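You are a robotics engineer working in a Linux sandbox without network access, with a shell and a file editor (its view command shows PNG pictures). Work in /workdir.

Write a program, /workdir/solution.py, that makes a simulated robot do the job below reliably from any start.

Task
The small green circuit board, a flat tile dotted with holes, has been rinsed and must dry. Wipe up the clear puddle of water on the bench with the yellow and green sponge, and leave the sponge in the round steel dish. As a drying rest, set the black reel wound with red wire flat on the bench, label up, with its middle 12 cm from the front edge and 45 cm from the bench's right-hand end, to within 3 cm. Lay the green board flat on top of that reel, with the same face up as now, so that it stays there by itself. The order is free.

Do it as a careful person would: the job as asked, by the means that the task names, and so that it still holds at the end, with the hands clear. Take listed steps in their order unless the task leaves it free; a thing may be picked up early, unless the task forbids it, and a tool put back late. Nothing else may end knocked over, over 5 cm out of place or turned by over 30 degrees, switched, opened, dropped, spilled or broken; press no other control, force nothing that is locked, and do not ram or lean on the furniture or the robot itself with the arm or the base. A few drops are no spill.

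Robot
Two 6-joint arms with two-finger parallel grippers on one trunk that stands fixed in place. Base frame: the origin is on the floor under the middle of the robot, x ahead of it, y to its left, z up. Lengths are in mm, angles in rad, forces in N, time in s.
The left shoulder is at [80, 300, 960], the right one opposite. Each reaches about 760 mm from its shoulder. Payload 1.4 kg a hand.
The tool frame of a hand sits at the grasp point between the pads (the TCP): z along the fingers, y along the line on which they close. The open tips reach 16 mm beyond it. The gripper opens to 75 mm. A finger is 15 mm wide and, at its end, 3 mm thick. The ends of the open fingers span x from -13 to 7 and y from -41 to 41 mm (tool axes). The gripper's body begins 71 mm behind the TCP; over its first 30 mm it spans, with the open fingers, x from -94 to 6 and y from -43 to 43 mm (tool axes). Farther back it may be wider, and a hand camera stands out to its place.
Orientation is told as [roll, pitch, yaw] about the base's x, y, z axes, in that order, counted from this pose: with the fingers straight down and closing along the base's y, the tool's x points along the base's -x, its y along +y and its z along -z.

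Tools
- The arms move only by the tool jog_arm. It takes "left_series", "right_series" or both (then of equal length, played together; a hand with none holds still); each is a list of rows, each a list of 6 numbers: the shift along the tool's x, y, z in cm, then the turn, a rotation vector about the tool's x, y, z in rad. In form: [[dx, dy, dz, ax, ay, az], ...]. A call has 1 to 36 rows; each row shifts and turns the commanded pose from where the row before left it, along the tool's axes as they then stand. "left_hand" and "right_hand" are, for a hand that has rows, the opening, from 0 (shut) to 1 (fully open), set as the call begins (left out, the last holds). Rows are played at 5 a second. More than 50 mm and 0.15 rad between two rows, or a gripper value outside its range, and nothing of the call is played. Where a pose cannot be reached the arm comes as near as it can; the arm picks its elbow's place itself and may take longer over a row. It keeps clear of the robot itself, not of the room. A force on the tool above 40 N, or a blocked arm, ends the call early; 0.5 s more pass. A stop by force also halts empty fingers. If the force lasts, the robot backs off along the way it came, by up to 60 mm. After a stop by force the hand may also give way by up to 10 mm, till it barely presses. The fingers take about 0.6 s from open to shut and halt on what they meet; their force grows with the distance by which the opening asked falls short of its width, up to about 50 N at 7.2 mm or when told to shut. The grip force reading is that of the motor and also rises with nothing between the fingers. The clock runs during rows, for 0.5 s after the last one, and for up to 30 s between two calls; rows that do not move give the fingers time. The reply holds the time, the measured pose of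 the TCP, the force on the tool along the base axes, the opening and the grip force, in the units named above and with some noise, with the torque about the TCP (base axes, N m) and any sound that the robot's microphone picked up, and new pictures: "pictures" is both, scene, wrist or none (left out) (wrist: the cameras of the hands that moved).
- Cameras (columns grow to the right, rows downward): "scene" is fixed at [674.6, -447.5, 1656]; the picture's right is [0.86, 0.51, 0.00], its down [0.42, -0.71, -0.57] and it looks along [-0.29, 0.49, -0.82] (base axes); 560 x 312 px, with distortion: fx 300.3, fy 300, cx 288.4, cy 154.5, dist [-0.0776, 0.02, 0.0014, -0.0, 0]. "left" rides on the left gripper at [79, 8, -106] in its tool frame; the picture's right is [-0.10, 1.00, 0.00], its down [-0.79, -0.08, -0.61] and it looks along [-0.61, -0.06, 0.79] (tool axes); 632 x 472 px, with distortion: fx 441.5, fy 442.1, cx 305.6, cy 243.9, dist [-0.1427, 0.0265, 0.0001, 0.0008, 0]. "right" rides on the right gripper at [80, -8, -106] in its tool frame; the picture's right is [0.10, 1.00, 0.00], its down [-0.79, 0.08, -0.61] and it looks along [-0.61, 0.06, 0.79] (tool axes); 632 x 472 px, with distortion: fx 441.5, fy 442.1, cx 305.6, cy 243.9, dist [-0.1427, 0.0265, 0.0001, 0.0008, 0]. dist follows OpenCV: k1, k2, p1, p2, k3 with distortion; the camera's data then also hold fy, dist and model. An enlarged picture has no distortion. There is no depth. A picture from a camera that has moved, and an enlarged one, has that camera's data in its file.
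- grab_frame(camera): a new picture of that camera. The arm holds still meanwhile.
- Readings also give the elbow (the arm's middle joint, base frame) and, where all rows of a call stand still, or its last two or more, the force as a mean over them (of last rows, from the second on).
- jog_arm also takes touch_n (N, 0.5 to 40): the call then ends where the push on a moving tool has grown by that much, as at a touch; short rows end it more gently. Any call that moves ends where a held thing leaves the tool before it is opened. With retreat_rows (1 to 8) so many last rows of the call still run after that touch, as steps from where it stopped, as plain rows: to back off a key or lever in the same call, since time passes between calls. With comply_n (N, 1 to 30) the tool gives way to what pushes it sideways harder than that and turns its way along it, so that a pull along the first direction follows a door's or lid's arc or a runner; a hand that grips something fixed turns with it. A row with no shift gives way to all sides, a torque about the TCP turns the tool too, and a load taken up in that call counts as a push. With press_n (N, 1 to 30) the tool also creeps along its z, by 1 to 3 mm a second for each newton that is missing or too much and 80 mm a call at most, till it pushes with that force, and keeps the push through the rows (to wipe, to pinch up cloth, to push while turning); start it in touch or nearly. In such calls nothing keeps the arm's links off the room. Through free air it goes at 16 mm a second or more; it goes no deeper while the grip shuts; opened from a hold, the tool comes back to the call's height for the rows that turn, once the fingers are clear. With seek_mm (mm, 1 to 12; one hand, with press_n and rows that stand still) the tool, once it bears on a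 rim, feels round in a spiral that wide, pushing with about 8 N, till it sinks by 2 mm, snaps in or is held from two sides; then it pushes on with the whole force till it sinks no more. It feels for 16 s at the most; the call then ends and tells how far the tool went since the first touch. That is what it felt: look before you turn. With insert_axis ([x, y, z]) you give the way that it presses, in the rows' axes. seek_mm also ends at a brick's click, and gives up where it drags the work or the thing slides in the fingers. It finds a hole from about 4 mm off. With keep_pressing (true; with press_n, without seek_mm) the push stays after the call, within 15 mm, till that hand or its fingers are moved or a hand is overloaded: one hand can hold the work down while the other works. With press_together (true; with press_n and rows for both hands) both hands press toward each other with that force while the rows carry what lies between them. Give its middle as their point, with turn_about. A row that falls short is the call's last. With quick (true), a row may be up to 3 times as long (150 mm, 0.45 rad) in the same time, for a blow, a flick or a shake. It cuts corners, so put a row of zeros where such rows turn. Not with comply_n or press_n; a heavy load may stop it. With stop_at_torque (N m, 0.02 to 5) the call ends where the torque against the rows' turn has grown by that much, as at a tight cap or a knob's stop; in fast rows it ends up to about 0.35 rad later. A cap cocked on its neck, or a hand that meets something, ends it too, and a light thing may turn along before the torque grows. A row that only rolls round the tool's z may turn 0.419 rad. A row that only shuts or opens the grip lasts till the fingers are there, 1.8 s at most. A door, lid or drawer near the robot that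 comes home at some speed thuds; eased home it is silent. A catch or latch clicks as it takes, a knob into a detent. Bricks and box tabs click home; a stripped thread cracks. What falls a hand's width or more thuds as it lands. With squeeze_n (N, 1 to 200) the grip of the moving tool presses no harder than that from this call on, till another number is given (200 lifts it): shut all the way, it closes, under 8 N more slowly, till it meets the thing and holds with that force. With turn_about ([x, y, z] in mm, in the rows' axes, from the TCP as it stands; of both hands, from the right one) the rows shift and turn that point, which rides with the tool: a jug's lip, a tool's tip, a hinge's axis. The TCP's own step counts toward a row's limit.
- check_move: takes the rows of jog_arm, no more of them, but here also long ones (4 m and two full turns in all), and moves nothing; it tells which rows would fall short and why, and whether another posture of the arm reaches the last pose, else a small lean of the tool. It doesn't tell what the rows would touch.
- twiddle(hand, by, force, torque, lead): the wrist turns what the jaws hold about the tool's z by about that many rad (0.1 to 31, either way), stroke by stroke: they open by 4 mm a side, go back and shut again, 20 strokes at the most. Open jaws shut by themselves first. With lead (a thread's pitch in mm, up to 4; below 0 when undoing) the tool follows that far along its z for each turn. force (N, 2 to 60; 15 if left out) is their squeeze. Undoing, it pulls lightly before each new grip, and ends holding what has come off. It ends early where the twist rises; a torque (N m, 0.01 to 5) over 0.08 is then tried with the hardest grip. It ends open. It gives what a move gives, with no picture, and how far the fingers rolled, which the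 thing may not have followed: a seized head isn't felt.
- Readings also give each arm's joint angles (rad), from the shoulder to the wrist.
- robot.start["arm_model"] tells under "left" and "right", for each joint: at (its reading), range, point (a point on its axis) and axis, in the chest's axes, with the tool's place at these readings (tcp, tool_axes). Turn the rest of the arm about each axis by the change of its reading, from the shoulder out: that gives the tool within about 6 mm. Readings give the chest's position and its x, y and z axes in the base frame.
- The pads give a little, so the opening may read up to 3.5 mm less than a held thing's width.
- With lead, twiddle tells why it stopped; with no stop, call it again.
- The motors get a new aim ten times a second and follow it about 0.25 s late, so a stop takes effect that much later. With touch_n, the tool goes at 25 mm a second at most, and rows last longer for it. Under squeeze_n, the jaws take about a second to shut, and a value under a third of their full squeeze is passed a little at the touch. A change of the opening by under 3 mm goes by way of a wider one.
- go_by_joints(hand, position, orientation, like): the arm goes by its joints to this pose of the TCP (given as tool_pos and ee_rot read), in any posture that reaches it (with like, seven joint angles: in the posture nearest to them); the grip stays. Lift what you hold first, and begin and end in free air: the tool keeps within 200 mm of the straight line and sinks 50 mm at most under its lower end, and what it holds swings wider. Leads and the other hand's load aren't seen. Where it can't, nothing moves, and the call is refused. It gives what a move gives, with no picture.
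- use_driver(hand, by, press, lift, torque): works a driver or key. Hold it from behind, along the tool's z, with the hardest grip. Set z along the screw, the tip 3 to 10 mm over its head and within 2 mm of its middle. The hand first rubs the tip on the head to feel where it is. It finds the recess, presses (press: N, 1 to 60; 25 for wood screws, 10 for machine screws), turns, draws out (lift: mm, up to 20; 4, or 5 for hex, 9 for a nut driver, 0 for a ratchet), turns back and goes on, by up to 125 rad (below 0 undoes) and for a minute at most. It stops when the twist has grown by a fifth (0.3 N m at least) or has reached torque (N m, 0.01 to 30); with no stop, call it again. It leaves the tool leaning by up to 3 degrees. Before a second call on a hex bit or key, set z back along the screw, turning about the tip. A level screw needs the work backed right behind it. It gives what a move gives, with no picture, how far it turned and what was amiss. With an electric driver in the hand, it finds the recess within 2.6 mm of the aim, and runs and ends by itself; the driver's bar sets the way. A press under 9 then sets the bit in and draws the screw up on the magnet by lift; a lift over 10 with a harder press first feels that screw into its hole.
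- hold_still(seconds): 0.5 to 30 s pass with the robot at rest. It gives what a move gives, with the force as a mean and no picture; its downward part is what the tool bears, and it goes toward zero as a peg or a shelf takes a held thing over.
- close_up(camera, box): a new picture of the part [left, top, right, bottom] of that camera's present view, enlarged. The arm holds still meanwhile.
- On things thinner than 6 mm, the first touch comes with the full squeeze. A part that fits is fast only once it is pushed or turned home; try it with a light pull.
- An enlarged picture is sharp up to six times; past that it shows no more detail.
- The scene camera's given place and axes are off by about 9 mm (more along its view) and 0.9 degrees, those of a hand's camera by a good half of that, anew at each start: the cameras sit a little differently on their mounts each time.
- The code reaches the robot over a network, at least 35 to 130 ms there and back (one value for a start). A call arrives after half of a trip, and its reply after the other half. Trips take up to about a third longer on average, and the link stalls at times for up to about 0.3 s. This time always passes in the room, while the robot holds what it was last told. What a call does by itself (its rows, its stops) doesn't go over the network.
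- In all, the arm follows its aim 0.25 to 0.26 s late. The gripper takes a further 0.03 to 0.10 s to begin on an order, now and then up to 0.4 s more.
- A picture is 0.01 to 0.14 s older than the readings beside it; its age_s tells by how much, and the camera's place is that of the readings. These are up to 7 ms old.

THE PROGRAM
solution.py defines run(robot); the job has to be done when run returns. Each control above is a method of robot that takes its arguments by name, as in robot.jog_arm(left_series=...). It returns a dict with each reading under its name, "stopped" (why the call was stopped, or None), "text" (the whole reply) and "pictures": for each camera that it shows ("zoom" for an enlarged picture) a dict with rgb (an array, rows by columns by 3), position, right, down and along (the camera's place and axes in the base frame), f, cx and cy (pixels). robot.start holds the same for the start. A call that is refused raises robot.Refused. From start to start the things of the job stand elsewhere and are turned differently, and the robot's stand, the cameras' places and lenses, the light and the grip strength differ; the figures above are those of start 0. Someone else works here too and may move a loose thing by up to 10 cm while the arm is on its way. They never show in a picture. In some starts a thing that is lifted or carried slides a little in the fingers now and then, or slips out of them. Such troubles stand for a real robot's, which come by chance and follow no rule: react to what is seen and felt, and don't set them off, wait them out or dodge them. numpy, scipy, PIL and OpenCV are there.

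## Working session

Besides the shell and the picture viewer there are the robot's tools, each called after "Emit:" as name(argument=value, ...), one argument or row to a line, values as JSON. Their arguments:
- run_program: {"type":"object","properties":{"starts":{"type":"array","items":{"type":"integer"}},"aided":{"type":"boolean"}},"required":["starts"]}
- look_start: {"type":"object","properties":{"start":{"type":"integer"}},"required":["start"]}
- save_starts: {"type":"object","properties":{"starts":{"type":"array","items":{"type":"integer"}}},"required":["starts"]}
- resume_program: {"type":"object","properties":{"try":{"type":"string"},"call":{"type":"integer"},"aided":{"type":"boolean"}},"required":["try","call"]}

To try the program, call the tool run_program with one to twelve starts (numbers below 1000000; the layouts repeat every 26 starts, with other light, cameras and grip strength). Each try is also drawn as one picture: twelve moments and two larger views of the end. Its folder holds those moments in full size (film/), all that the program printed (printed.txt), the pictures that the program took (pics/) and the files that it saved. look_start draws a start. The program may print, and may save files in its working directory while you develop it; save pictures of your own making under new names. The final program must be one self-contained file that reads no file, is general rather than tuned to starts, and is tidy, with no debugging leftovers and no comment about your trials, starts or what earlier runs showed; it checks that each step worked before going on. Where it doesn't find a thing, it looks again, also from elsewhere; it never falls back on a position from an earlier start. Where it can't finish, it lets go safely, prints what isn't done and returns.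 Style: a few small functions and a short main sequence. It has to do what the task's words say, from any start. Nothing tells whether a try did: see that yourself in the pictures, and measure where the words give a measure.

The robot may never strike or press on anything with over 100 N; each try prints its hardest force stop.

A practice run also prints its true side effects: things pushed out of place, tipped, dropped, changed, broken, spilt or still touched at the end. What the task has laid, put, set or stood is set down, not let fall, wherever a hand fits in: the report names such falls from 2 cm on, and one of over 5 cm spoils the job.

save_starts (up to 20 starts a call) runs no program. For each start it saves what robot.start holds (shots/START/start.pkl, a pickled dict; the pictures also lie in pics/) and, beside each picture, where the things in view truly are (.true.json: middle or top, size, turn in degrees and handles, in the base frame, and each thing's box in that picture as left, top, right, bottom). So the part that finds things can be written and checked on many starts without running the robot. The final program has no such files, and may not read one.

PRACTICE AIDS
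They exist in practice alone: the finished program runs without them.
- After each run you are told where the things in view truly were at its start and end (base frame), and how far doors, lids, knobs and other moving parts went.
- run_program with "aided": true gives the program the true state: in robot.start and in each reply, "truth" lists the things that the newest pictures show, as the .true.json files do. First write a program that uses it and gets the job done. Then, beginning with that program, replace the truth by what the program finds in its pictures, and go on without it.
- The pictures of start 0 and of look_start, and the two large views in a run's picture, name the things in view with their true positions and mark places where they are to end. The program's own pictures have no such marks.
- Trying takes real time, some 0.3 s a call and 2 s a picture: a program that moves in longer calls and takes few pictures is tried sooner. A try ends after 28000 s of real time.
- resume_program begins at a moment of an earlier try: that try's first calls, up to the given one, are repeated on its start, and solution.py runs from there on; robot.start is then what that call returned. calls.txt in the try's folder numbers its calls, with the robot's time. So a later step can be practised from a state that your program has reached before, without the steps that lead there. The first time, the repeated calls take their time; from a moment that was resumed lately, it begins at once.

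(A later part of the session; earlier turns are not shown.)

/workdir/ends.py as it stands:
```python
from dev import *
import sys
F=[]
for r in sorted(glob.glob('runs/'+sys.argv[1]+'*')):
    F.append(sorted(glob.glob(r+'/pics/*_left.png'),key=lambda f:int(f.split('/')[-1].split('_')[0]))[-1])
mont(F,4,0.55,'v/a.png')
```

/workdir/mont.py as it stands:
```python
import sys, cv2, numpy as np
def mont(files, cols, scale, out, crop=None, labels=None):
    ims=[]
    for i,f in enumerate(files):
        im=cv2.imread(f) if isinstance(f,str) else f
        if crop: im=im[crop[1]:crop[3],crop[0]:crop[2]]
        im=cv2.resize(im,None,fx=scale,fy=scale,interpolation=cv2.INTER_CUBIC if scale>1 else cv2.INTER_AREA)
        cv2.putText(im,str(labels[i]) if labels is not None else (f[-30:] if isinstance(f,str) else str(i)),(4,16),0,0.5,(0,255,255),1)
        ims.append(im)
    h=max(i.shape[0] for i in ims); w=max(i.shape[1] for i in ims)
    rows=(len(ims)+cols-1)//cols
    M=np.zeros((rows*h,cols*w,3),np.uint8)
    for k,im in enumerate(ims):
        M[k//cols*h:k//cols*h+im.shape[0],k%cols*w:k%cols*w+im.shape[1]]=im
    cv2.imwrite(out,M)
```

Emit:
run_program(
  starts=[284,285,5202,5204,7807,10409,13011,20813,31215,52017,78019,260023],
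)

```text
start 284: the program ran to its end; ended at 330 s after 211 calls; force stops 0; side effects: none; picture: runs/028_start284/film.png
truly, at the start (base frame, mm): sponge middle [612.0, -117.0, 876.0]; steel parts dish middle [418.0, -127.0, 881.0], turned -84.0 degrees; red wire reel middle [530.0, 260.0, 875.0], turned -90.0 degrees; lab bench top top [500.0, 400.0, 860.0], turned -90.0 degrees; green practice board middle [570.0, 140.0, 864.0], turned -90.0 degrees; rechargeable aa cell middle [645.0, 195.0, 867.0], turned 40.0 degrees; 680 ohm resistor strip middle [650.0, 480.0, 861.0], turned -73.0 degrees; cross screwdriver middle [650.0, 50.0, 875.0], turned -85.0 degrees
truly, at the end (base frame, mm): sponge middle [418.0, -125.0, 890.0]; steel parts dish middle [418.0, -127.0, 881.0], turned -83.0 degrees; red wire reel middle [473.0, 74.0, 875.0], turned -114.0 degrees; lab bench top top [500.0, 400.0, 860.0], turned -90.0 degrees; green practice board middle [474.0, 71.0, 887.0], turned -118.0 degrees; rechargeable aa cell middle [650.0, 250.0, 867.0], turned 8.0 degrees; rechargeable aa cell middle [645.0, 195.0, 867.0], turned 40.0 degrees
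truly, parts that move: tester spring contact slides from 0 (shut) to 5 (open) mm: -0 at the start, -0 to -0 on the way, -0 at the end; scale tare button slides from 0 (shut) to 2 (open) mm: -0 at the start, -0 to -0 on the way, -0 at the end; scale power button slides from 0 (shut) to 2 (open) mm: -0 at the start, -0 to -0 on the way, -0 at the end; cell test button slides from 0 (shut) to 2 (open) mm: -0 at the start, -0 to -0 on the way, -0 at the end; flux remover bottle trigger turns from 0 (shut) to 20 (open) degrees: -0 at the start, -0 to -0 on the way, -0 at the end; top pedestal drawer slides from 0 (shut) to 455 (open) mm: 0 at the start, 0 to 0 on the way, 0 at the end; charger spring contact slides from 0 (shut) to 5 (open) mm: -0 at the start, -0 to -0 on the way, -0 at the end

start 285: the program ran to its end; ended at 296 s after 196 calls; force stops 0; side effects: none; picture: runs/028_start285/film.png
truly, at the start (base frame, mm): sponge middle [465.0, 8.0, 876.0]; steel parts dish middle [500.0, -174.0, 881.0], turned -26.0 degrees; red wire reel middle [530.0, 260.0, 875.0], turned -90.0 degrees; lab bench top top [500.0, 400.0, 860.0], turned -90.0 degrees; green practice board middle [570.0, 140.0, 864.0], turned -90.0 degrees; rechargeable aa cell middle [650.0, 250.0, 867.0], turned 8.0 degrees; rechargeable aa cell middle [665.0, 285.0, 867.0], turned -18.0 degrees; rechargeable aa cell middle [645.0, 195.0, 867.0], turned 40.0 degrees; cell tester middle [680.0, 380.0, 880.0], turned -90.0 degrees; 680 ohm resistor strip middle [650.0, 480.0, 861.0], turned -73.0 degrees; rechargeable aa cell middle [700.0, 210.0, 867.0], turned -65.0 degrees; cross screwdriver middle [650.0, 50.0, 875.0], turned -85.0 degrees; insulating tape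 middle [730.0, 490.0, 869.0], turned -90.0 degrees; scale power button middle [777.0, 220.0, 888.0], slid to -0.0 (shut 0.0, open 2.0); scale tare button middle [777.0, 160.0, 888.0], slid to -0.0 (shut 0.0, open 2.0); marker pen middle [715.0, 50.0, 869.0], turned -76.0 degrees
truly, at the end (base frame, mm): sponge middle [504.0, -176.0, 890.0]; steel parts dish middle [500.0, -174.0, 881.0], turned -26.0 degrees; red wire reel middle [479.0, 84.0, 875.0], turned -107.0 degrees; lab bench top top [500.0, 400.0, 860.0], turned -90.0 degrees; green practice board middle [480.0, 82.0, 887.0], turned -117.0 degrees; rechargeable aa cell middle [650.0, 250.0, 867.0], turned 8.0 degrees; rechargeable aa cell middle [645.0, 195.0, 867.0], turned 40.0 degrees; rechargeable aa cell middle [665.0, 285.0, 867.0], turned -18.0 degrees; cell tester middle [680.0, 380.0, 880.0], turned -90.0 degrees; 680 ohm resistor strip middle [650.0, 480.0, 861.0], turned -73.0 degrees
truly, parts that move: scale power button slides from 0 (shut) to 2 (open) mm: -0 at the start, -0 to -0 on the way, -0 at the end; scale tare button slides from 0 (shut) to 2 (open) mm: -0 at the start, -0 to -0 on the way, -0 at the end; tester spring contact slides from 0 (shut) to 5 (open) mm: -0 at the start, -0 to -0 on the way, -0 at the end; cell test button slides from 0 (shut) to 2 (open) mm: -0 at the start, -0 to -0 on the way, -0 at the end

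start 5202: the program ran to its end; ended at 380 s after 248 calls; force stops 0; side effects: none; picture: runs/028_start5202/film.png
truly, at the start (base frame, mm): sponge middle [609.0, -47.0, 876.0]; steel parts dish middle [460.0, -112.0, 881.0], turned -5.0 degrees; red wire reel middle [580.0, 260.0, 875.0], turned -90.0 degrees; lab bench top top [550.0, 400.0, 860.0], turned -90.0 degrees; green practice board middle [620.0, 140.0, 864.0], turned -90.0 degrees; rechargeable aa cell middle [700.0, 250.0, 867.0], turned 8.0 degrees; rechargeable aa cell middle [695.0, 195.0, 867.0], turned 40.0 degrees; rechargeable aa cell middle [715.0, 285.0, 867.0], turned -18.0 degrees; cell tester middle [730.0, 380.0, 880.0], turned -90.0 degrees; 680 ohm resistor strip middle [700.0, 480.0, 861.0], turned -73.0 degrees; cross screwdriver middle [700.0, 50.0, 875.0], turned -85.0 degrees; insulating tape middle [780.0, 490.0, 869.0], turned -90.0 degrees
truly, at the end (base frame, mm): sponge middle [462.0, -109.0, 890.0]; steel parts dish middle [460.0, -112.0, 881.0], turned -5.0 degrees; red wire reel middle [520.0, 79.0, 875.0], turned -112.0 degrees; lab bench top top [550.0, 400.0, 860.0], turned -90.0 degrees; green practice board middle [520.0, 77.0, 887.0], turned -115.0 degrees
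truly, parts that move: tester spring contact slides from 0 (shut) to 5 (open) mm: -0 at the start, -0 to -0 on the way, -0 at the end; cell test button slides from 0 (shut) to 2 (open) mm: -0 at the start, -0 to -0 on the way, -0 at the end; scale tare button slides from 0 (shut) to 2 (open) mm: -0 at the start, -0 to -0 on the way, -0 at the end; scale power button slides from 0 (shut) to 2 (open) mm: -0 at the start, -0 to -0 on the way, -0 at the end; top pedestal drawer slides from 0 (shut) to 455 (open) mm: 0 at the start, 0 to 0 on the way, 0 at the end

start 5204: the program ran to its end; ended at 302 s after 186 calls; force stops 0; side effects: none; picture: runs/028_start5204/film.png
truly, at the start (base frame, mm): sponge middle [462.0, 3.0, 876.0]; steel parts dish middle [508.0, -225.0, 881.0], turned 86.0 degrees; red wire reel middle [530.0, 210.0, 875.0], turned -90.0 degrees; lab bench top top [500.0, 350.0, 860.0], turned -90.0 degrees; green practice board middle [570.0, 90.0, 864.0], turned -90.0 degrees; rechargeable aa cell middle [650.0, 200.0, 867.0], turned 8.0 degrees; rechargeable aa cell middle [665.0, 235.0, 867.0], turned -18.0 degrees; cell tester middle [680.0, 330.0, 880.0], turned -90.0 degrees; 680 ohm resistor strip middle [650.0, 430.0, 861.0], turned -73.0 degrees; rechargeable aa cell middle [645.0, 145.0, 867.0], turned 40.0 degrees; rechargeable aa cell middle [700.0, 160.0, 867.0], turned -65.0 degrees; insulating tape middle [730.0, 440.0, 869.0], turned -90.0 degrees; cross screwdriver middle [650.0, 0.0, 875.0], turned -85.0 degrees; pliers middle [663.0, 578.0, 868.0], turned -80.0 degrees; marker pen middle [715.0, 0.0, 869.0], turned -76.0 degrees
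truly, at the end (base frame, mm): sponge middle [511.0, -225.0, 890.0]; steel parts dish middle [508.0, -225.0, 881.0], turned 86.0 degrees; red wire reel middle [472.0, 27.0, 875.0], turned -112.0 degrees; lab bench top top [500.0, 350.0, 860.0], turned -90.0 degrees; green practice board middle [472.0, 25.0, 887.0], turned -123.0 degrees; 680 ohm resistor strip middle [650.0, 430.0, 861.0], turned -73.0 degrees; rechargeable aa cell middle [650.0, 200.0, 867.0], turned 8.0 degrees; rechargeable aa cell middle [665.0, 235.0, 867.0], turned -18.0 degrees; cell tester middle [680.0, 330.0, 880.0], turned -90.0 degrees; rechargeable aa cell middle [645.0, 145.0, 867.0], turned 40.0 degrees
truly, parts that move: scale tare button slides from 0 (shut) to 2 (open) mm: -0 at the start, -0 to -0 on the way, -0 at the end; scale power button slides from 0 (shut) to 2 (open) mm: -0 at the start, -0 to -0 on the way, -0 at the end; cell test button slides from 0 (shut) to 2 (open) mm: -0 at the start, -0 to -0 on the way, -0 at the end; tester spring contact slides from 0 (shut) to 5 (open) mm: -0 at the start, -0 to -0 on the way, -0 at the end; charger spring contact slides from 0 (shut) to 5 (open) mm: -0 at the start, -0 to -0 on the way, -0 at the end

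start 7807: the program ran to its end; ended at 304 s after 198 calls; force stops 0; side effects: none; picture: runs/028_start7807/film.png
truly, at the start (base frame, mm): sponge middle [509.0, -53.0, 876.0]; steel parts dish middle [416.0, -234.0, 881.0], turned 130.0 degrees; red wire reel middle [480.0, 210.0, 875.0], turned -90.0 degrees; lab bench top top [450.0, 350.0, 860.0], turned -90.0 degrees; green practice board middle [520.0, 90.0, 864.0], turned -90.0 degrees; rechargeable aa cell middle [600.0, 200.0, 867.0], turned 8.0 degrees; rechargeable aa cell middle [615.0, 235.0, 867.0], turned -18.0 degrees; cell tester middle [630.0, 330.0, 880.0], turned -90.0 degrees; 680 ohm resistor strip middle [600.0, 430.0, 861.0], turned -73.0 degrees; rechargeable aa cell middle [595.0, 145.0, 867.0], turned 40.0 degrees; rechargeable aa cell middle [650.0, 160.0, 867.0], turned -65.0 degrees; insulating tape middle [680.0, 440.0, 869.0], turned -90.0 degrees; safety goggles middle [780.0, -100.0, 897.0], turned -90.0 degrees; cross screwdriver middle [600.0, 0.0, 875.0], turned -85.0 degrees; marker pen middle [665.0, 0.0, 869.0], turned -76.0 degrees; pliers middle [613.0, 578.0, 868.0], turned -80.0 degrees
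truly, at the end (base frame, mm): sponge middle [420.0, -237.0, 890.0]; steel parts dish middle [416.0, -234.0, 881.0], turned 130.0 degrees; red wire reel middle [423.0, 22.0, 875.0], turned -115.0 degrees; lab bench top top [450.0, 350.0, 860.0], turned -90.0 degrees; green practice board middle [425.0, 20.0, 887.0], turned -126.0 degrees; 680 ohm resistor strip middle [600.0, 430.0, 861.0], turned -73.0 degrees; rechargeable aa cell middle [600.0, 200.0, 867.0], turned 8.0 degrees; rechargeable aa cell middle [615.0, 235.0, 867.0], turned -18.0 degrees; cell tester middle [630.0, 330.0, 880.0], turned -90.0 degrees; rechargeable aa cell middle [595.0, 145.0, 867.0], turned 40.0 degrees; rechargeable aa cell middle [650.0, 160.0, 867.0], turned -65.0 degrees; insulating tape middle [680.0, 440.0, 869.0], turned -90.0 degrees; pliers middle [613.0, 578.0, 868.0], turned -80.0 degrees; cross screwdriver middle [600.0, 0.0, 875.0], turned -85.0 degrees
truly, parts that move: scale power button slides from 0 (shut) to 2 (open) mm: -0 at the start, -0 to -0 on the way, -0 at the end; tester spring contact slides from 0 (shut) to 5 (open) mm: -0 at the start, -0 to -0 on the way, -0 at the end; cell test button slides from 0 (shut) to 2 (open) mm: -0 at the start, -0 to -0 on the way, -0 at the end; scale tare button slides from 0 (shut) to 2 (open) mm: -0 at the start, -0 to -0 on the way, -0 at the end; charger spring contact slides from 0 (shut) to 5 (open) mm: -0 at the start, -0 to -0 on the way, -0 at the end

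start 10409: the program ran to its end; ended at 290 s after 195 calls; force stops 0; side effects: none; picture: runs/028_start10409/film.png
truly, at the start (base frame, mm): sponge middle [437.0, -12.0, 876.0]; steel parts dish middle [448.0, -247.0, 881.0], turned 42.0 degrees; red wire reel middle [480.0, 210.0, 875.0], turned -90.0 degrees; lab bench top top [450.0, 350.0, 860.0], turned -90.0 degrees; green practice board middle [520.0, 90.0, 864.0], turned -90.0 degrees; rechargeable aa cell middle [600.0, 200.0, 867.0], turned 8.0 degrees; rechargeable aa cell middle [615.0, 235.0, 867.0], turned -18.0 degrees; cell tester middle [630.0, 330.0, 880.0], turned -90.0 degrees; 680 ohm resistor strip middle [600.0, 430.0, 861.0], turned -73.0 degrees; rechargeable aa cell middle [595.0, 145.0, 867.0], turned 40.0 degrees; rechargeable aa cell middle [650.0, 160.0, 867.0], turned -65.0 degrees; insulating tape middle [680.0, 440.0, 869.0], turned -90.0 degrees; cross screwdriver middle [600.0, 0.0, 875.0], turned -85.0 degrees; pliers middle [613.0, 578.0, 868.0], turned -80.0 degrees; marker pen middle [665.0, 0.0, 869.0], turned -76.0 degrees; bench scale middle [790.0, 140.0, 874.0], turned -90.0 degrees
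truly, at the end (base frame, mm): sponge middle [452.0, -247.0, 890.0]; steel parts dish middle [448.0, -247.0, 881.0], turned 42.0 degrees; red wire reel middle [419.0, 32.0, 875.0], turned -128.0 degrees; lab bench top top [450.0, 350.0, 860.0], turned -90.0 degrees; green practice board middle [421.0, 28.0, 887.0], turned -126.0 degrees; 680 ohm resistor strip middle [600.0, 430.0, 861.0], turned -73.0 degrees; rechargeable aa cell middle [600.0, 200.0, 867.0], turned 8.0 degrees; rechargeable aa cell middle [615.0, 235.0, 867.0], turned -18.0 degrees; cell tester middle [630.0, 330.0, 880.0], turned -90.0 degrees; rechargeable aa cell middle [595.0, 145.0, 867.0], turned 40.0 degrees; rechargeable aa cell middle [650.0, 160.0, 867.0], turned -65.0 degrees; pliers middle [613.0, 578.0, 868.0], turned -80.0 degrees; insulating tape middle [680.0, 440.0, 869.0], turned -90.0 degrees; cross screwdriver middle [600.0, 0.0, 875.0], turned -85.0 degrees
truly, parts that move: cell test button slides from 0 (shut) to 2 (open) mm: -0 at the start, -0 to -0 on the way, -0 at the end; scale power button slides from 0 (shut) to 2 (open) mm: -0 at the start, -0 to -0 on the way, -0 at the end; scale tare button slides from 0 (shut) to 2 (open) mm: -0 at the start, -0 to -0 on the way, -0 at the end; tester spring contact slides from 0 (shut) to 5 (open) mm: -0 at the start, -0 to -0 on the way, -0 at the end; charger spring contact slides from 0 (shut) to 5 (open) mm: -0 at the start, -0 to -0 on the way, -0 at the end

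start 13011: the program ran to its end; ended at 282 s after 187 calls; force stops 0; side effects: none; picture: runs/028_start13011/film.png
truly, at the start (base frame, mm): sponge middle [478.0, -78.0, 876.0]; steel parts dish middle [486.0, -291.0, 881.0], turned -138.0 degrees; red wire reel middle [530.0, 160.0, 875.0], turned -90.0 degrees; lab bench top top [500.0, 300.0, 860.0], turned -90.0 degrees; green practice board middle [570.0, 40.0, 864.0], turned -90.0 degrees; 680 ohm resistor strip middle [650.0, 380.0, 861.0], turned -73.0 degrees; cell tester middle [680.0, 280.0, 880.0], turned -90.0 degrees; rechargeable aa cell middle [665.0, 185.0, 867.0], turned -18.0 degrees; rechargeable aa cell middle [650.0, 150.0, 867.0], turned 8.0 degrees; rechargeable aa cell middle [645.0, 95.0, 867.0], turned 40.0 degrees; insulating tape middle [730.0, 390.0, 869.0], turned -90.0 degrees; pliers middle [663.0, 528.0, 868.0], turned -80.0 degrees; rechargeable aa cell middle [700.0, 110.0, 867.0], turned -65.0 degrees; cross screwdriver middle [650.0, -50.0, 875.0], turned -85.0 degrees; cell charger middle [840.0, 280.0, 881.0], turned -90.0 degrees; scale tare button middle [777.0, 60.0, 888.0], slid to -0.0 (shut 0.0, open 2.0)
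truly, at the end (base frame, mm): sponge middle [486.0, -289.0, 890.0]; steel parts dish middle [486.0, -291.0, 881.0], turned -138.0 degrees; red wire reel middle [471.0, -17.0, 875.0], turned -112.0 degrees; lab bench top top [500.0, 300.0, 860.0], turned -90.0 degrees; green practice board middle [470.0, -20.0, 887.0], turned -128.0 degrees; 680 ohm resistor strip middle [650.0, 380.0, 861.0], turned -73.0 degrees; cell tester middle [680.0, 280.0, 880.0], turned -90.0 degrees; rechargeable aa cell middle [650.0, 150.0, 867.0], turned 8.0 degrees; rechargeable aa cell middle [665.0, 185.0, 867.0], turned -18.0 degrees
truly, parts that move: scale tare button slides from 0 (shut) to 2 (open) mm: -0 at the start, -0 to -0 on the way, -0 at the end; tester spring contact slides from 0 (shut) to 5 (open) mm: -0 at the start, -0 to -0 on the way, -0 at the end; cell test button slides from 0 (shut) to 2 (open) mm: -0 at the start, -0 to -0 on the way, -0 at the end; scale power button slides from 0 (shut) to 2 (open) mm: -0 at the start, -0 to -0 on the way, -0 at the end

start 20813: the program ran to its end; ended at 324 s after 216 calls; force stops 0; side effects: none; picture: runs/028_start20813/film.png
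truly, at the start (base frame, mm): sponge middle [553.0, -37.0, 876.0]; steel parts dish middle [487.0, -239.0, 881.0], turned 87.0 degrees; red wire reel middle [530.0, 210.0, 875.0], turned -90.0 degrees; lab bench top top [500.0, 350.0, 860.0], turned -90.0 degrees; green practice board middle [570.0, 90.0, 864.0], turned -90.0 degrees; rechargeable aa cell middle [650.0, 200.0, 867.0], turned 8.0 degrees; rechargeable aa cell middle [665.0, 235.0, 867.0], turned -18.0 degrees; rechargeable aa cell middle [645.0, 145.0, 867.0], turned 40.0 degrees; rechargeable aa cell middle [700.0, 160.0, 867.0], turned -65.0 degrees; cross screwdriver middle [650.0, 0.0, 875.0], turned -85.0 degrees; pliers middle [663.0, 578.0, 868.0], turned -80.0 degrees; scale power button middle [777.0, 170.0, 888.0], slid to -0.0 (shut 0.0, open 2.0); scale tare button middle [777.0, 110.0, 888.0], slid to -0.0 (shut 0.0, open 2.0); marker pen middle [715.0, 0.0, 869.0], turned -76.0 degrees
truly, at the end (base frame, mm): sponge middle [488.0, -238.0, 890.0]; steel parts dish middle [487.0, -239.0, 881.0], turned 87.0 degrees; red wire reel middle [472.0, 32.0, 875.0], turned -109.0 degrees; lab bench top top [500.0, 350.0, 860.0], turned -90.0 degrees; green practice board middle [471.0, 29.0, 887.0], turned -124.0 degrees; rechargeable aa cell middle [650.0, 200.0, 867.0], turned 8.0 degrees; rechargeable aa cell middle [665.0, 235.0, 867.0], turned -18.0 degrees; rechargeable aa cell middle [645.0, 145.0, 867.0], turned 40.0 degrees
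truly, parts that move: scale power button slides from 0 (shut) to 2 (open) mm: -0 at the start, -0 to -0 on the way, -0 at the end; scale tare button slides from 0 (shut) to 2 (open) mm: -0 at the start, -0 to -0 on the way, -0 at the end; cell test button slides from 0 (shut) to 2 (open) mm: -0 at the start, -0 to -0 on the way, -0 at the end; tester spring contact slides from 0 (shut) to 5 (open) mm: -0 at the start, -0 to -0 on the way, -0 at the end
Trouble: stopped in row 5 (left hand): the held thing left the tool; the commanded pose is now the measured one

start 31215: the program ran to its end; ended at 294 s after 198 calls; force stops 0; side effects: none; picture: runs/028_start31215/film.png
truly, at the start (base frame, mm): sponge middle [466.0, -5.0, 876.0]; steel parts dish middle [444.0, -181.0, 881.0], turned 94.0 degrees; red wire reel middle [530.0, 260.0, 875.0], turned -90.0 degrees; lab bench top top [500.0, 400.0, 860.0], turned -90.0 degrees; green practice board middle [570.0, 140.0, 864.0], turned -90.0 degrees; rechargeable aa cell middle [650.0, 250.0, 867.0], turned 8.0 degrees; rechargeable aa cell middle [665.0, 285.0, 867.0], turned -18.0 degrees; rechargeable aa cell middle [645.0, 195.0, 867.0], turned 40.0 degrees; cell test button middle [680.0, 358.0, 891.0], slid to -0.0 (shut 0.0, open 2.0); cell tester middle [680.0, 380.0, 880.0], turned -90.0 degrees; 680 ohm resistor strip middle [650.0, 480.0, 861.0], turned -73.0 degrees; rechargeable aa cell middle [700.0, 210.0, 867.0], turned -65.0 degrees; cross screwdriver middle [650.0, 50.0, 875.0], turned -85.0 degrees; insulating tape middle [730.0, 490.0, 869.0], turned -90.0 degrees; marker pen middle [715.0, 50.0, 869.0], turned -76.0 degrees; pliers middle [663.0, 628.0,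 868.0], turned -80.0 degrees
truly, at the end (base frame, mm): sponge middle [447.0, -182.0, 890.0]; steel parts dish middle [444.0, -181.0, 881.0], turned 94.0 degrees; red wire reel middle [470.0, 78.0, 875.0], turned -113.0 degrees; lab bench top top [500.0, 400.0, 860.0], turned -90.0 degrees; green practice board middle [470.0, 76.0, 887.0], turned -118.0 degrees; rechargeable aa cell middle [650.0, 250.0, 867.0], turned 8.0 degrees; rechargeable aa cell middle [645.0, 195.0, 867.0], turned 40.0 degrees; rechargeable aa cell middle [665.0, 285.0, 867.0], turned -18.0 degrees; cell test button middle [680.0, 358.0, 891.0], slid to -0.0 (shut 0.0, open 2.0); cell tester middle [680.0, 380.0, 880.0], turned -90.0 degrees; 680 ohm resistor strip middle [650.0, 480.0, 861.0], turned -73.0 degrees
truly, parts that move: cell test button slides from 0 (shut) to 2 (open) mm: -0 at the start, -0 to -0 on the way, -0 at the end; tester spring contact slides from 0 (shut) to 5 (open) mm: -0 at the start, -0 to -0 on the way, -0 at the end; scale tare button slides from 0 (shut) to 2 (open) mm: -0 at the start, -0 to -0 on the way, -0 at the end; scale power button slides from 0 (shut) to 2 (open) mm: -0 at the start, -0 to -0 on the way, -0 at the end

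start 52017: the program ran to its end; ended at 290 s after 192 calls; force stops 0; side effects: none; picture: runs/028_start52017/film.png
truly, at the start (base frame, mm): sponge middle [489.0, -23.0, 876.0]; steel parts dish middle [390.0, -176.0, 881.0], turned 70.0 degrees; red wire reel middle [480.0, 210.0, 875.0], turned -90.0 degrees; green practice board middle [520.0, 90.0, 864.0], turned -90.0 degrees; rechargeable aa cell middle [600.0, 200.0, 867.0], turned 8.0 degrees; rechargeable aa cell middle [615.0, 235.0, 867.0], turned -18.0 degrees; cell tester middle [630.0, 330.0, 880.0], turned -90.0 degrees; 680 ohm resistor strip middle [600.0, 430.0, 861.0], turned -73.0 degrees; rechargeable aa cell middle [595.0, 145.0, 867.0], turned 40.0 degrees; rechargeable aa cell middle [650.0, 160.0, 867.0], turned -65.0 degrees; insulating tape middle [680.0, 440.0, 869.0], turned -90.0 degrees; cross screwdriver middle [600.0, 0.0, 875.0], turned -85.0 degrees; pliers middle [613.0, 578.0, 868.0], turned -80.0 degrees; marker pen middle [665.0, 0.0, 869.0], turned -76.0 degrees; bench scale middle [790.0, 140.0, 874.0], turned -90.0 degrees
truly, at the end (base frame, mm): sponge middle [396.0, -174.0, 890.0]; steel parts dish middle [390.0, -176.0, 881.0], turned 70.0 degrees; red wire reel middle [422.0, 30.0, 875.0], turned -115.0 degrees; lab bench top top [450.0, 350.0, 860.0], turned -90.0 degrees; green practice board middle [423.0, 26.0, 887.0], turned -127.0 degrees; 680 ohm resistor strip middle [600.0, 430.0, 861.0], turned -73.0 degrees; rechargeable aa cell middle [600.0, 200.0, 867.0], turned 8.0 degrees; rechargeable aa cell middle [615.0, 235.0, 867.0], turned -18.0 degrees; cell tester middle [630.0, 330.0, 880.0], turned -90.0 degrees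; rechargeable aa cell middle [595.0, 145.0, 867.0], turned 40.0 degrees; rechargeable aa cell middle [650.0, 160.0, 867.0], turned -65.0 degrees; pliers middle [613.0, 578.0, 868.0], turned -80.0 degrees; insulating tape middle [680.0, 440.0, 869.0], turned -90.0 degrees
truly, parts that move: tester spring contact slides from 0 (shut) to 5 (open) mm: -0 at the start, -0 to -0 on the way, -0 at the end; scale power button slides from 0 (shut) to 2 (open) mm: -0 at the start, -0 to -0 on the way, -0 at the end; scale tare button slides from 0 (shut) to 2 (open) mm: -0 at the start, -0 to -0 on the way, -0 at the end; cell test button slides from 0 (shut) to 2 (open) mm: -0 at the start, -0 to -0 on the way, -0 at the end; charger spring contact slides from 0 (shut) to 5 (open) mm: -0 at the start, -0 to -0 on the way, -0 at the end

start 78019: the program ran to its end; ended at 291 s after 187 calls; force stops 0; side effects: none; picture: runs/028_start78019/film.png
truly, at the start (base frame, mm): sponge middle [511.0, -51.0, 876.0]; steel parts dish middle [445.0, -221.0, 881.0], turned 86.0 degrees; red wire reel middle [530.0, 210.0, 875.0], turned -90.0 degrees; lab bench top top [500.0, 350.0, 860.0], turned -90.0 degrees; green practice board middle [570.0, 90.0, 864.0], turned -90.0 degrees; rechargeable aa cell middle [650.0, 200.0, 867.0], turned 8.0 degrees; rechargeable aa cell middle [665.0, 235.0, 867.0], turned -18.0 degrees; rechargeable aa cell middle [645.0, 145.0, 867.0], turned 40.0 degrees; rechargeable aa cell middle [700.0, 160.0, 867.0], turned -65.0 degrees; cross screwdriver middle [650.0, 0.0, 875.0], turned -85.0 degrees; pliers middle [663.0, 578.0, 868.0], turned -80.0 degrees; scale power button middle [777.0, 170.0, 888.0],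 slid to -0.0 (shut 0.0, open 2.0); scale tare button middle [777.0, 110.0, 888.0], slid to -0.0 (shut 0.0, open 2.0); marker pen middle [715.0, 0.0, 869.0], turned -76.0 degrees
truly, at the end (base frame, mm): sponge middle [449.0, -220.0, 890.0]; steel parts dish middle [445.0, -221.0, 881.0], turned 86.0 degrees; red wire reel middle [471.0, 31.0, 875.0], turned -112.0 degrees; green practice board middle [472.0, 27.0, 887.0], turned -123.0 degrees; rechargeable aa cell middle [650.0, 200.0, 867.0], turned 8.0 degrees; rechargeable aa cell middle [665.0, 235.0, 867.0], turned -18.0 degrees; rechargeable aa cell middle [645.0, 145.0, 867.0], turned 40.0 degrees
truly, parts that move: scale power button slides from 0 (shut) to 2 (open) mm: -0 at the start, -0 to -0 on the way, -0 at the end; scale tare button slides from 0 (shut) to 2 (open) mm: -0 at the start, -0 to -0 on the way, -0 at the end; cell test button slides from 0 (shut) to 2 (open) mm: -0 at the start, -0 to -0 on the way, -0 at the end; tester spring contact slides from 0 (shut) to 5 (open) mm: -0 at the start, -0 to -0 on the way, -0 at the end; charger spring contact slides from 0 (shut) to 5 (open) mm: -0 at the start, -0 to -0 on the way, -0 at the end

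start 260023: the program ran to its end; ended at 294 s after 192 calls; force stops 0; side effects: none; picture: runs/028_start260023/film.png
truly, at the start (base frame, mm): sponge middle [613.0, -124.0, 876.0]; steel parts dish middle [423.0, -196.0, 881.0], turned -97.0 degrees; red wire reel middle [530.0, 260.0, 875.0], turned -90.0 degrees; lab bench top top [500.0, 400.0, 860.0], turned -90.0 degrees; green practice board middle [570.0, 140.0, 864.0], turned -90.0 degrees; rechargeable aa cell middle [650.0, 250.0, 867.0], turned 8.0 degrees; rechargeable aa cell middle [665.0, 285.0, 867.0], turned -18.0 degrees; rechargeable aa cell middle [645.0, 195.0, 867.0], turned 40.0 degrees; cell tester middle [680.0, 380.0, 880.0], turned -90.0 degrees; 680 ohm resistor strip middle [650.0, 480.0, 861.0], turned -73.0 degrees; rechargeable aa cell middle [700.0, 210.0, 867.0], turned -65.0 degrees; cross screwdriver middle [650.0, 50.0, 875.0], turned -85.0 degrees; insulating tape middle [730.0, 490.0, 869.0], turned -90.0 degrees; scale power button middle [777.0, 220.0, 888.0], slid to -0.0 (shut 0.0, open 2.0); scale tare button middle [777.0, 160.0, 888.0], slid to -0.0 (shut 0.0, open 2.0); marker pen middle [715.0, 50.0, 869.0], turned -76.0 degrees
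truly, at the end (base frame, mm): sponge middle [429.0, -196.0, 890.0]; steel parts dish middle [423.0, -196.0, 881.0], turned -98.0 degrees; red wire reel middle [477.0, 65.0, 875.0], turned -114.0 degrees; lab bench top top [500.0, 400.0, 860.0], turned -90.0 degrees; green practice board middle [478.0, 62.0, 887.0], turned -119.0 degrees; rechargeable aa cell middle [650.0, 250.0, 867.0], turned 8.0 degrees; rechargeable aa cell middle [645.0, 195.0, 867.0], turned 40.0 degrees; rechargeable aa cell middle [665.0, 285.0, 867.0], turned -18.0 degrees; cell tester middle [680.0, 380.0, 880.0], turned -90.0 degrees; 680 ohm resistor strip middle [650.0, 480.0, 861.0], turned -73.0 degrees
truly, parts that move: scale power button slides from 0 (shut) to 2 (open) mm: -0 at the start, -0 to -0 on the way, -0 at the end; scale tare button slides from 0 (shut) to 2 (open) mm: -0 at the start, -0 to -0 on the way, -0 at the end; tester spring contact slides from 0 (shut) to 5 (open) mm: -0 at the start, -0 to -0 on the way, -0 at the end; cell test button slides from 0 (shut) to 2 (open) mm: -0 at the start, -0 to -0 on the way, -0 at the end; top pedestal drawer slides from 0 (shut) to 455 (open) mm: 0 at the start, 0 to 0 on the way, 0 at the end
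```

```bash
cd /workdir && python ends.py 028 && cp v/a.png v/b.png && python - <<'E'
from dev import *
def pics(r,c): return sorted(glob.glob(f'runs/{r}/pics/*_{c}.png'),key=lambda f:int(f.split('/')[-1].split('_')[0]))
L=pics('028_start20813','left'); print([f[-12:-9] for f in L])
mont(L[-13:-1],4,0.45,'v/a.png')
mont([pics(r,'right')[5] for r in ('028_start260023','026_start283','028_start285')],3,0.7,'v/c.png')
E
```

```text
['000', '004', '010', '014', '017', '042', '094', '123', '126', '131', '157', '160', '165', '196', '199', '202', '206', '224', '228', '246', '249']
```

View /workdir/v/b.png

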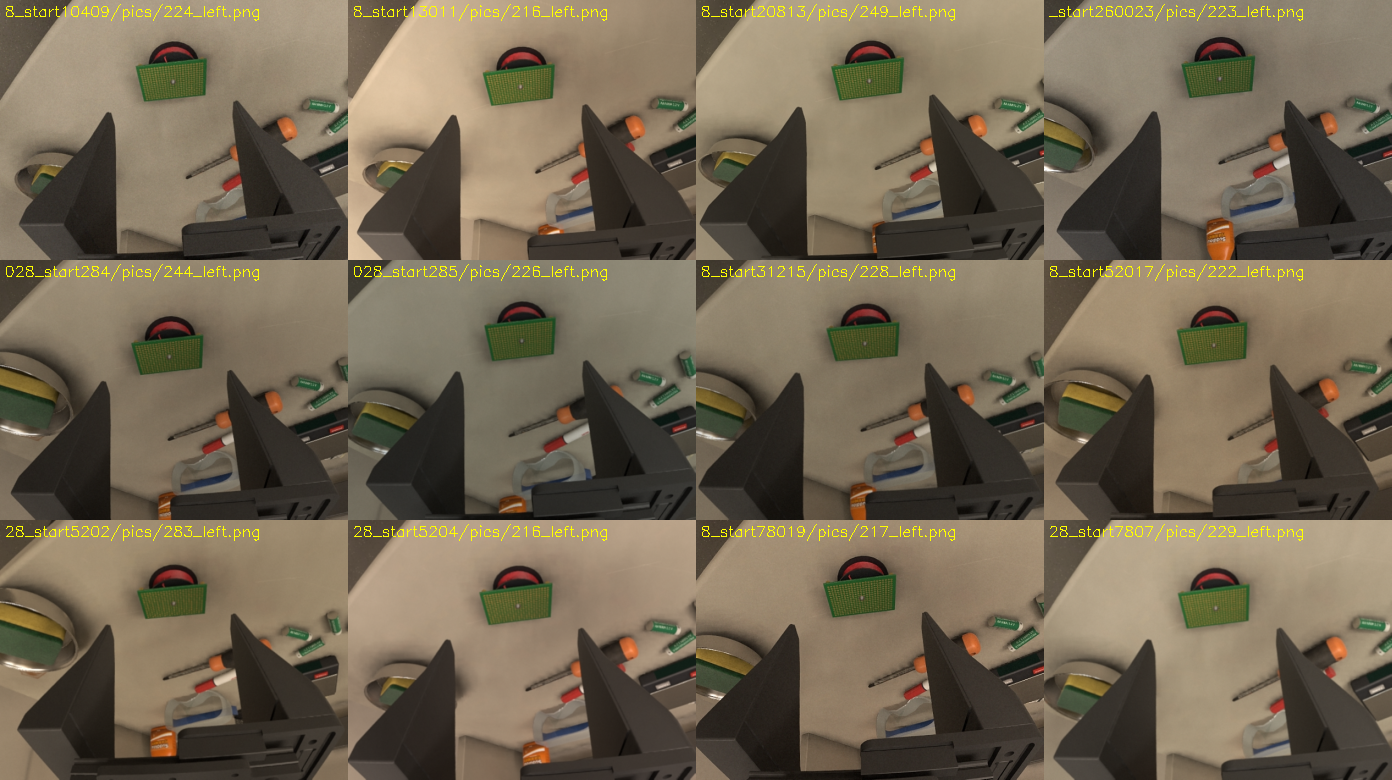

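View /workdir/v/a.png

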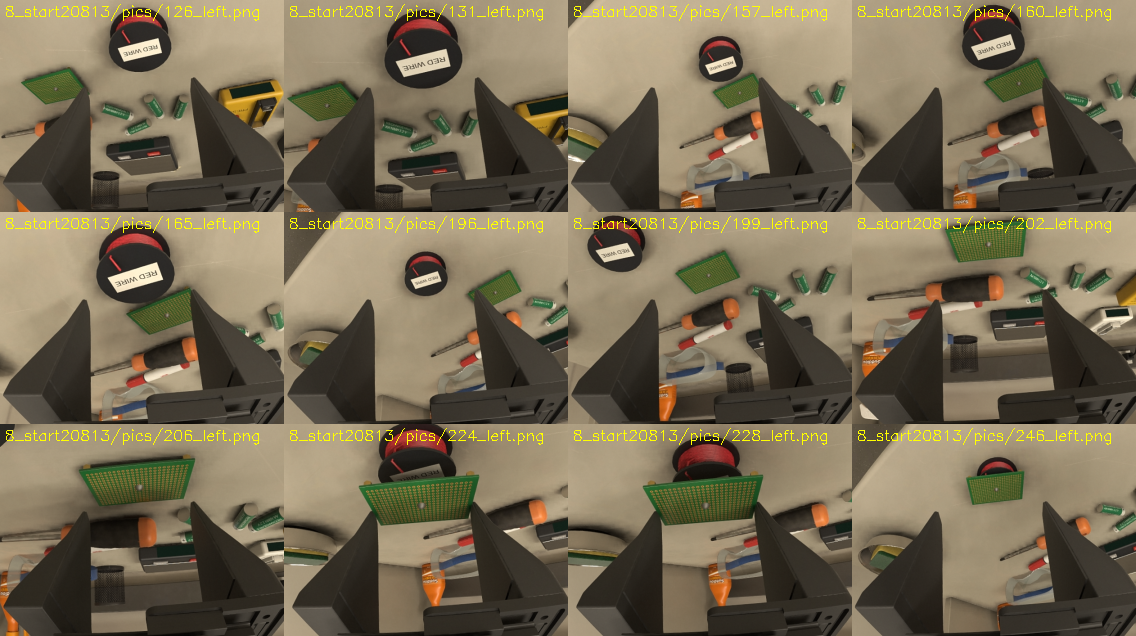

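View /workdir/v/c.png

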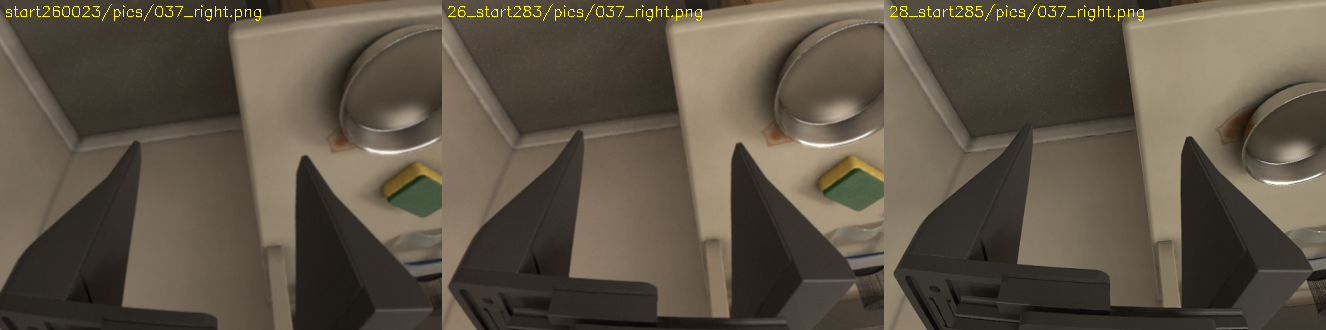

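```bash
cd /workdir && awk '$1<=35' runs/023_start153/dbg.txt | grep -v "None\|water\|share 0\.[0-7]" | grep "spot\|side\|SURVEY\|dish" | cut -c1-125; for r in runs/*start75 runs/*start23 runs/*start49 runs/*start127 runs/*start101; do [ -f $r/dbg.txt ] && echo $r && grep " side " $r/dbg.txt | cut -c1-60; done; grep -h "side 1" runs/02[1-7]*/dbg.txt | awk '{printf "%s/%.3f ", $4,$5}'
```

```text
28 spot reel [543.8  255.39 860.01  -0.     0.     0.     0.  ]
28 spot reel [542.94 243.71 860.08  -0.     0.     0.    -0.  ]
28 spot board [573.07 126.14 860.41   1.53  -0.    -0.     0.01]
28 spot reel [536.05 256.25 859.92   0.    -0.     0.    -0.01]
28 spot board [574.49 132.34 860.31   1.55  -0.    -0.     0.01]
28 spot sponge [ 620.76 -140.    860.08    0.89   -0.     -0.      0.02]
28 spot reel [539.22 267.01 860.03   0.    -0.     0.    -0.01]
28 spot sponge [ 623.45 -129.41  860.      0.9     0.     -0.      0.01]
28 spot board [575.63 141.28 860.58   1.55   0.01  -0.     0.01]
28 dish right [ 423.75 -205.    902.  ] 0.73
28 dish right [ 426.25 -202.5   902.  ] 0.83
28 dish right [ 425.   -198.75  902.  ] 0.63
28 dish right [693.75 398.75 902.  ] 0.33
28 side 0 352 -2.7755575615628914e-17 596 2395
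31 side 1 -371 -0.025000000000000015 83 83
35 SURVEY [ 352.01847257 -382.37009361  860.            0.        ] {'board': array([575.63483383, 141.27883791, 860.58076111
runs/013_start75
20 side 0 350 -2.7755575615628914e-17 636 2426
22 side 1 -368 -0.025000000000000015 83 87
-376/-0.005 -393/0.030 -474/-0.000 -374/-0.000 -424/-0.005 -370/-0.000 -372/-0.005 -426/-0.000 -376/-0.000 -422/-0.000 -418/-0.010 -474/-0.000 -367/-0.015 -376/-0.000 -424/-0.000 -476/-0.000 -371/-0.025 -376/-0.000 -424/-0.000 -426/-0.000 
```

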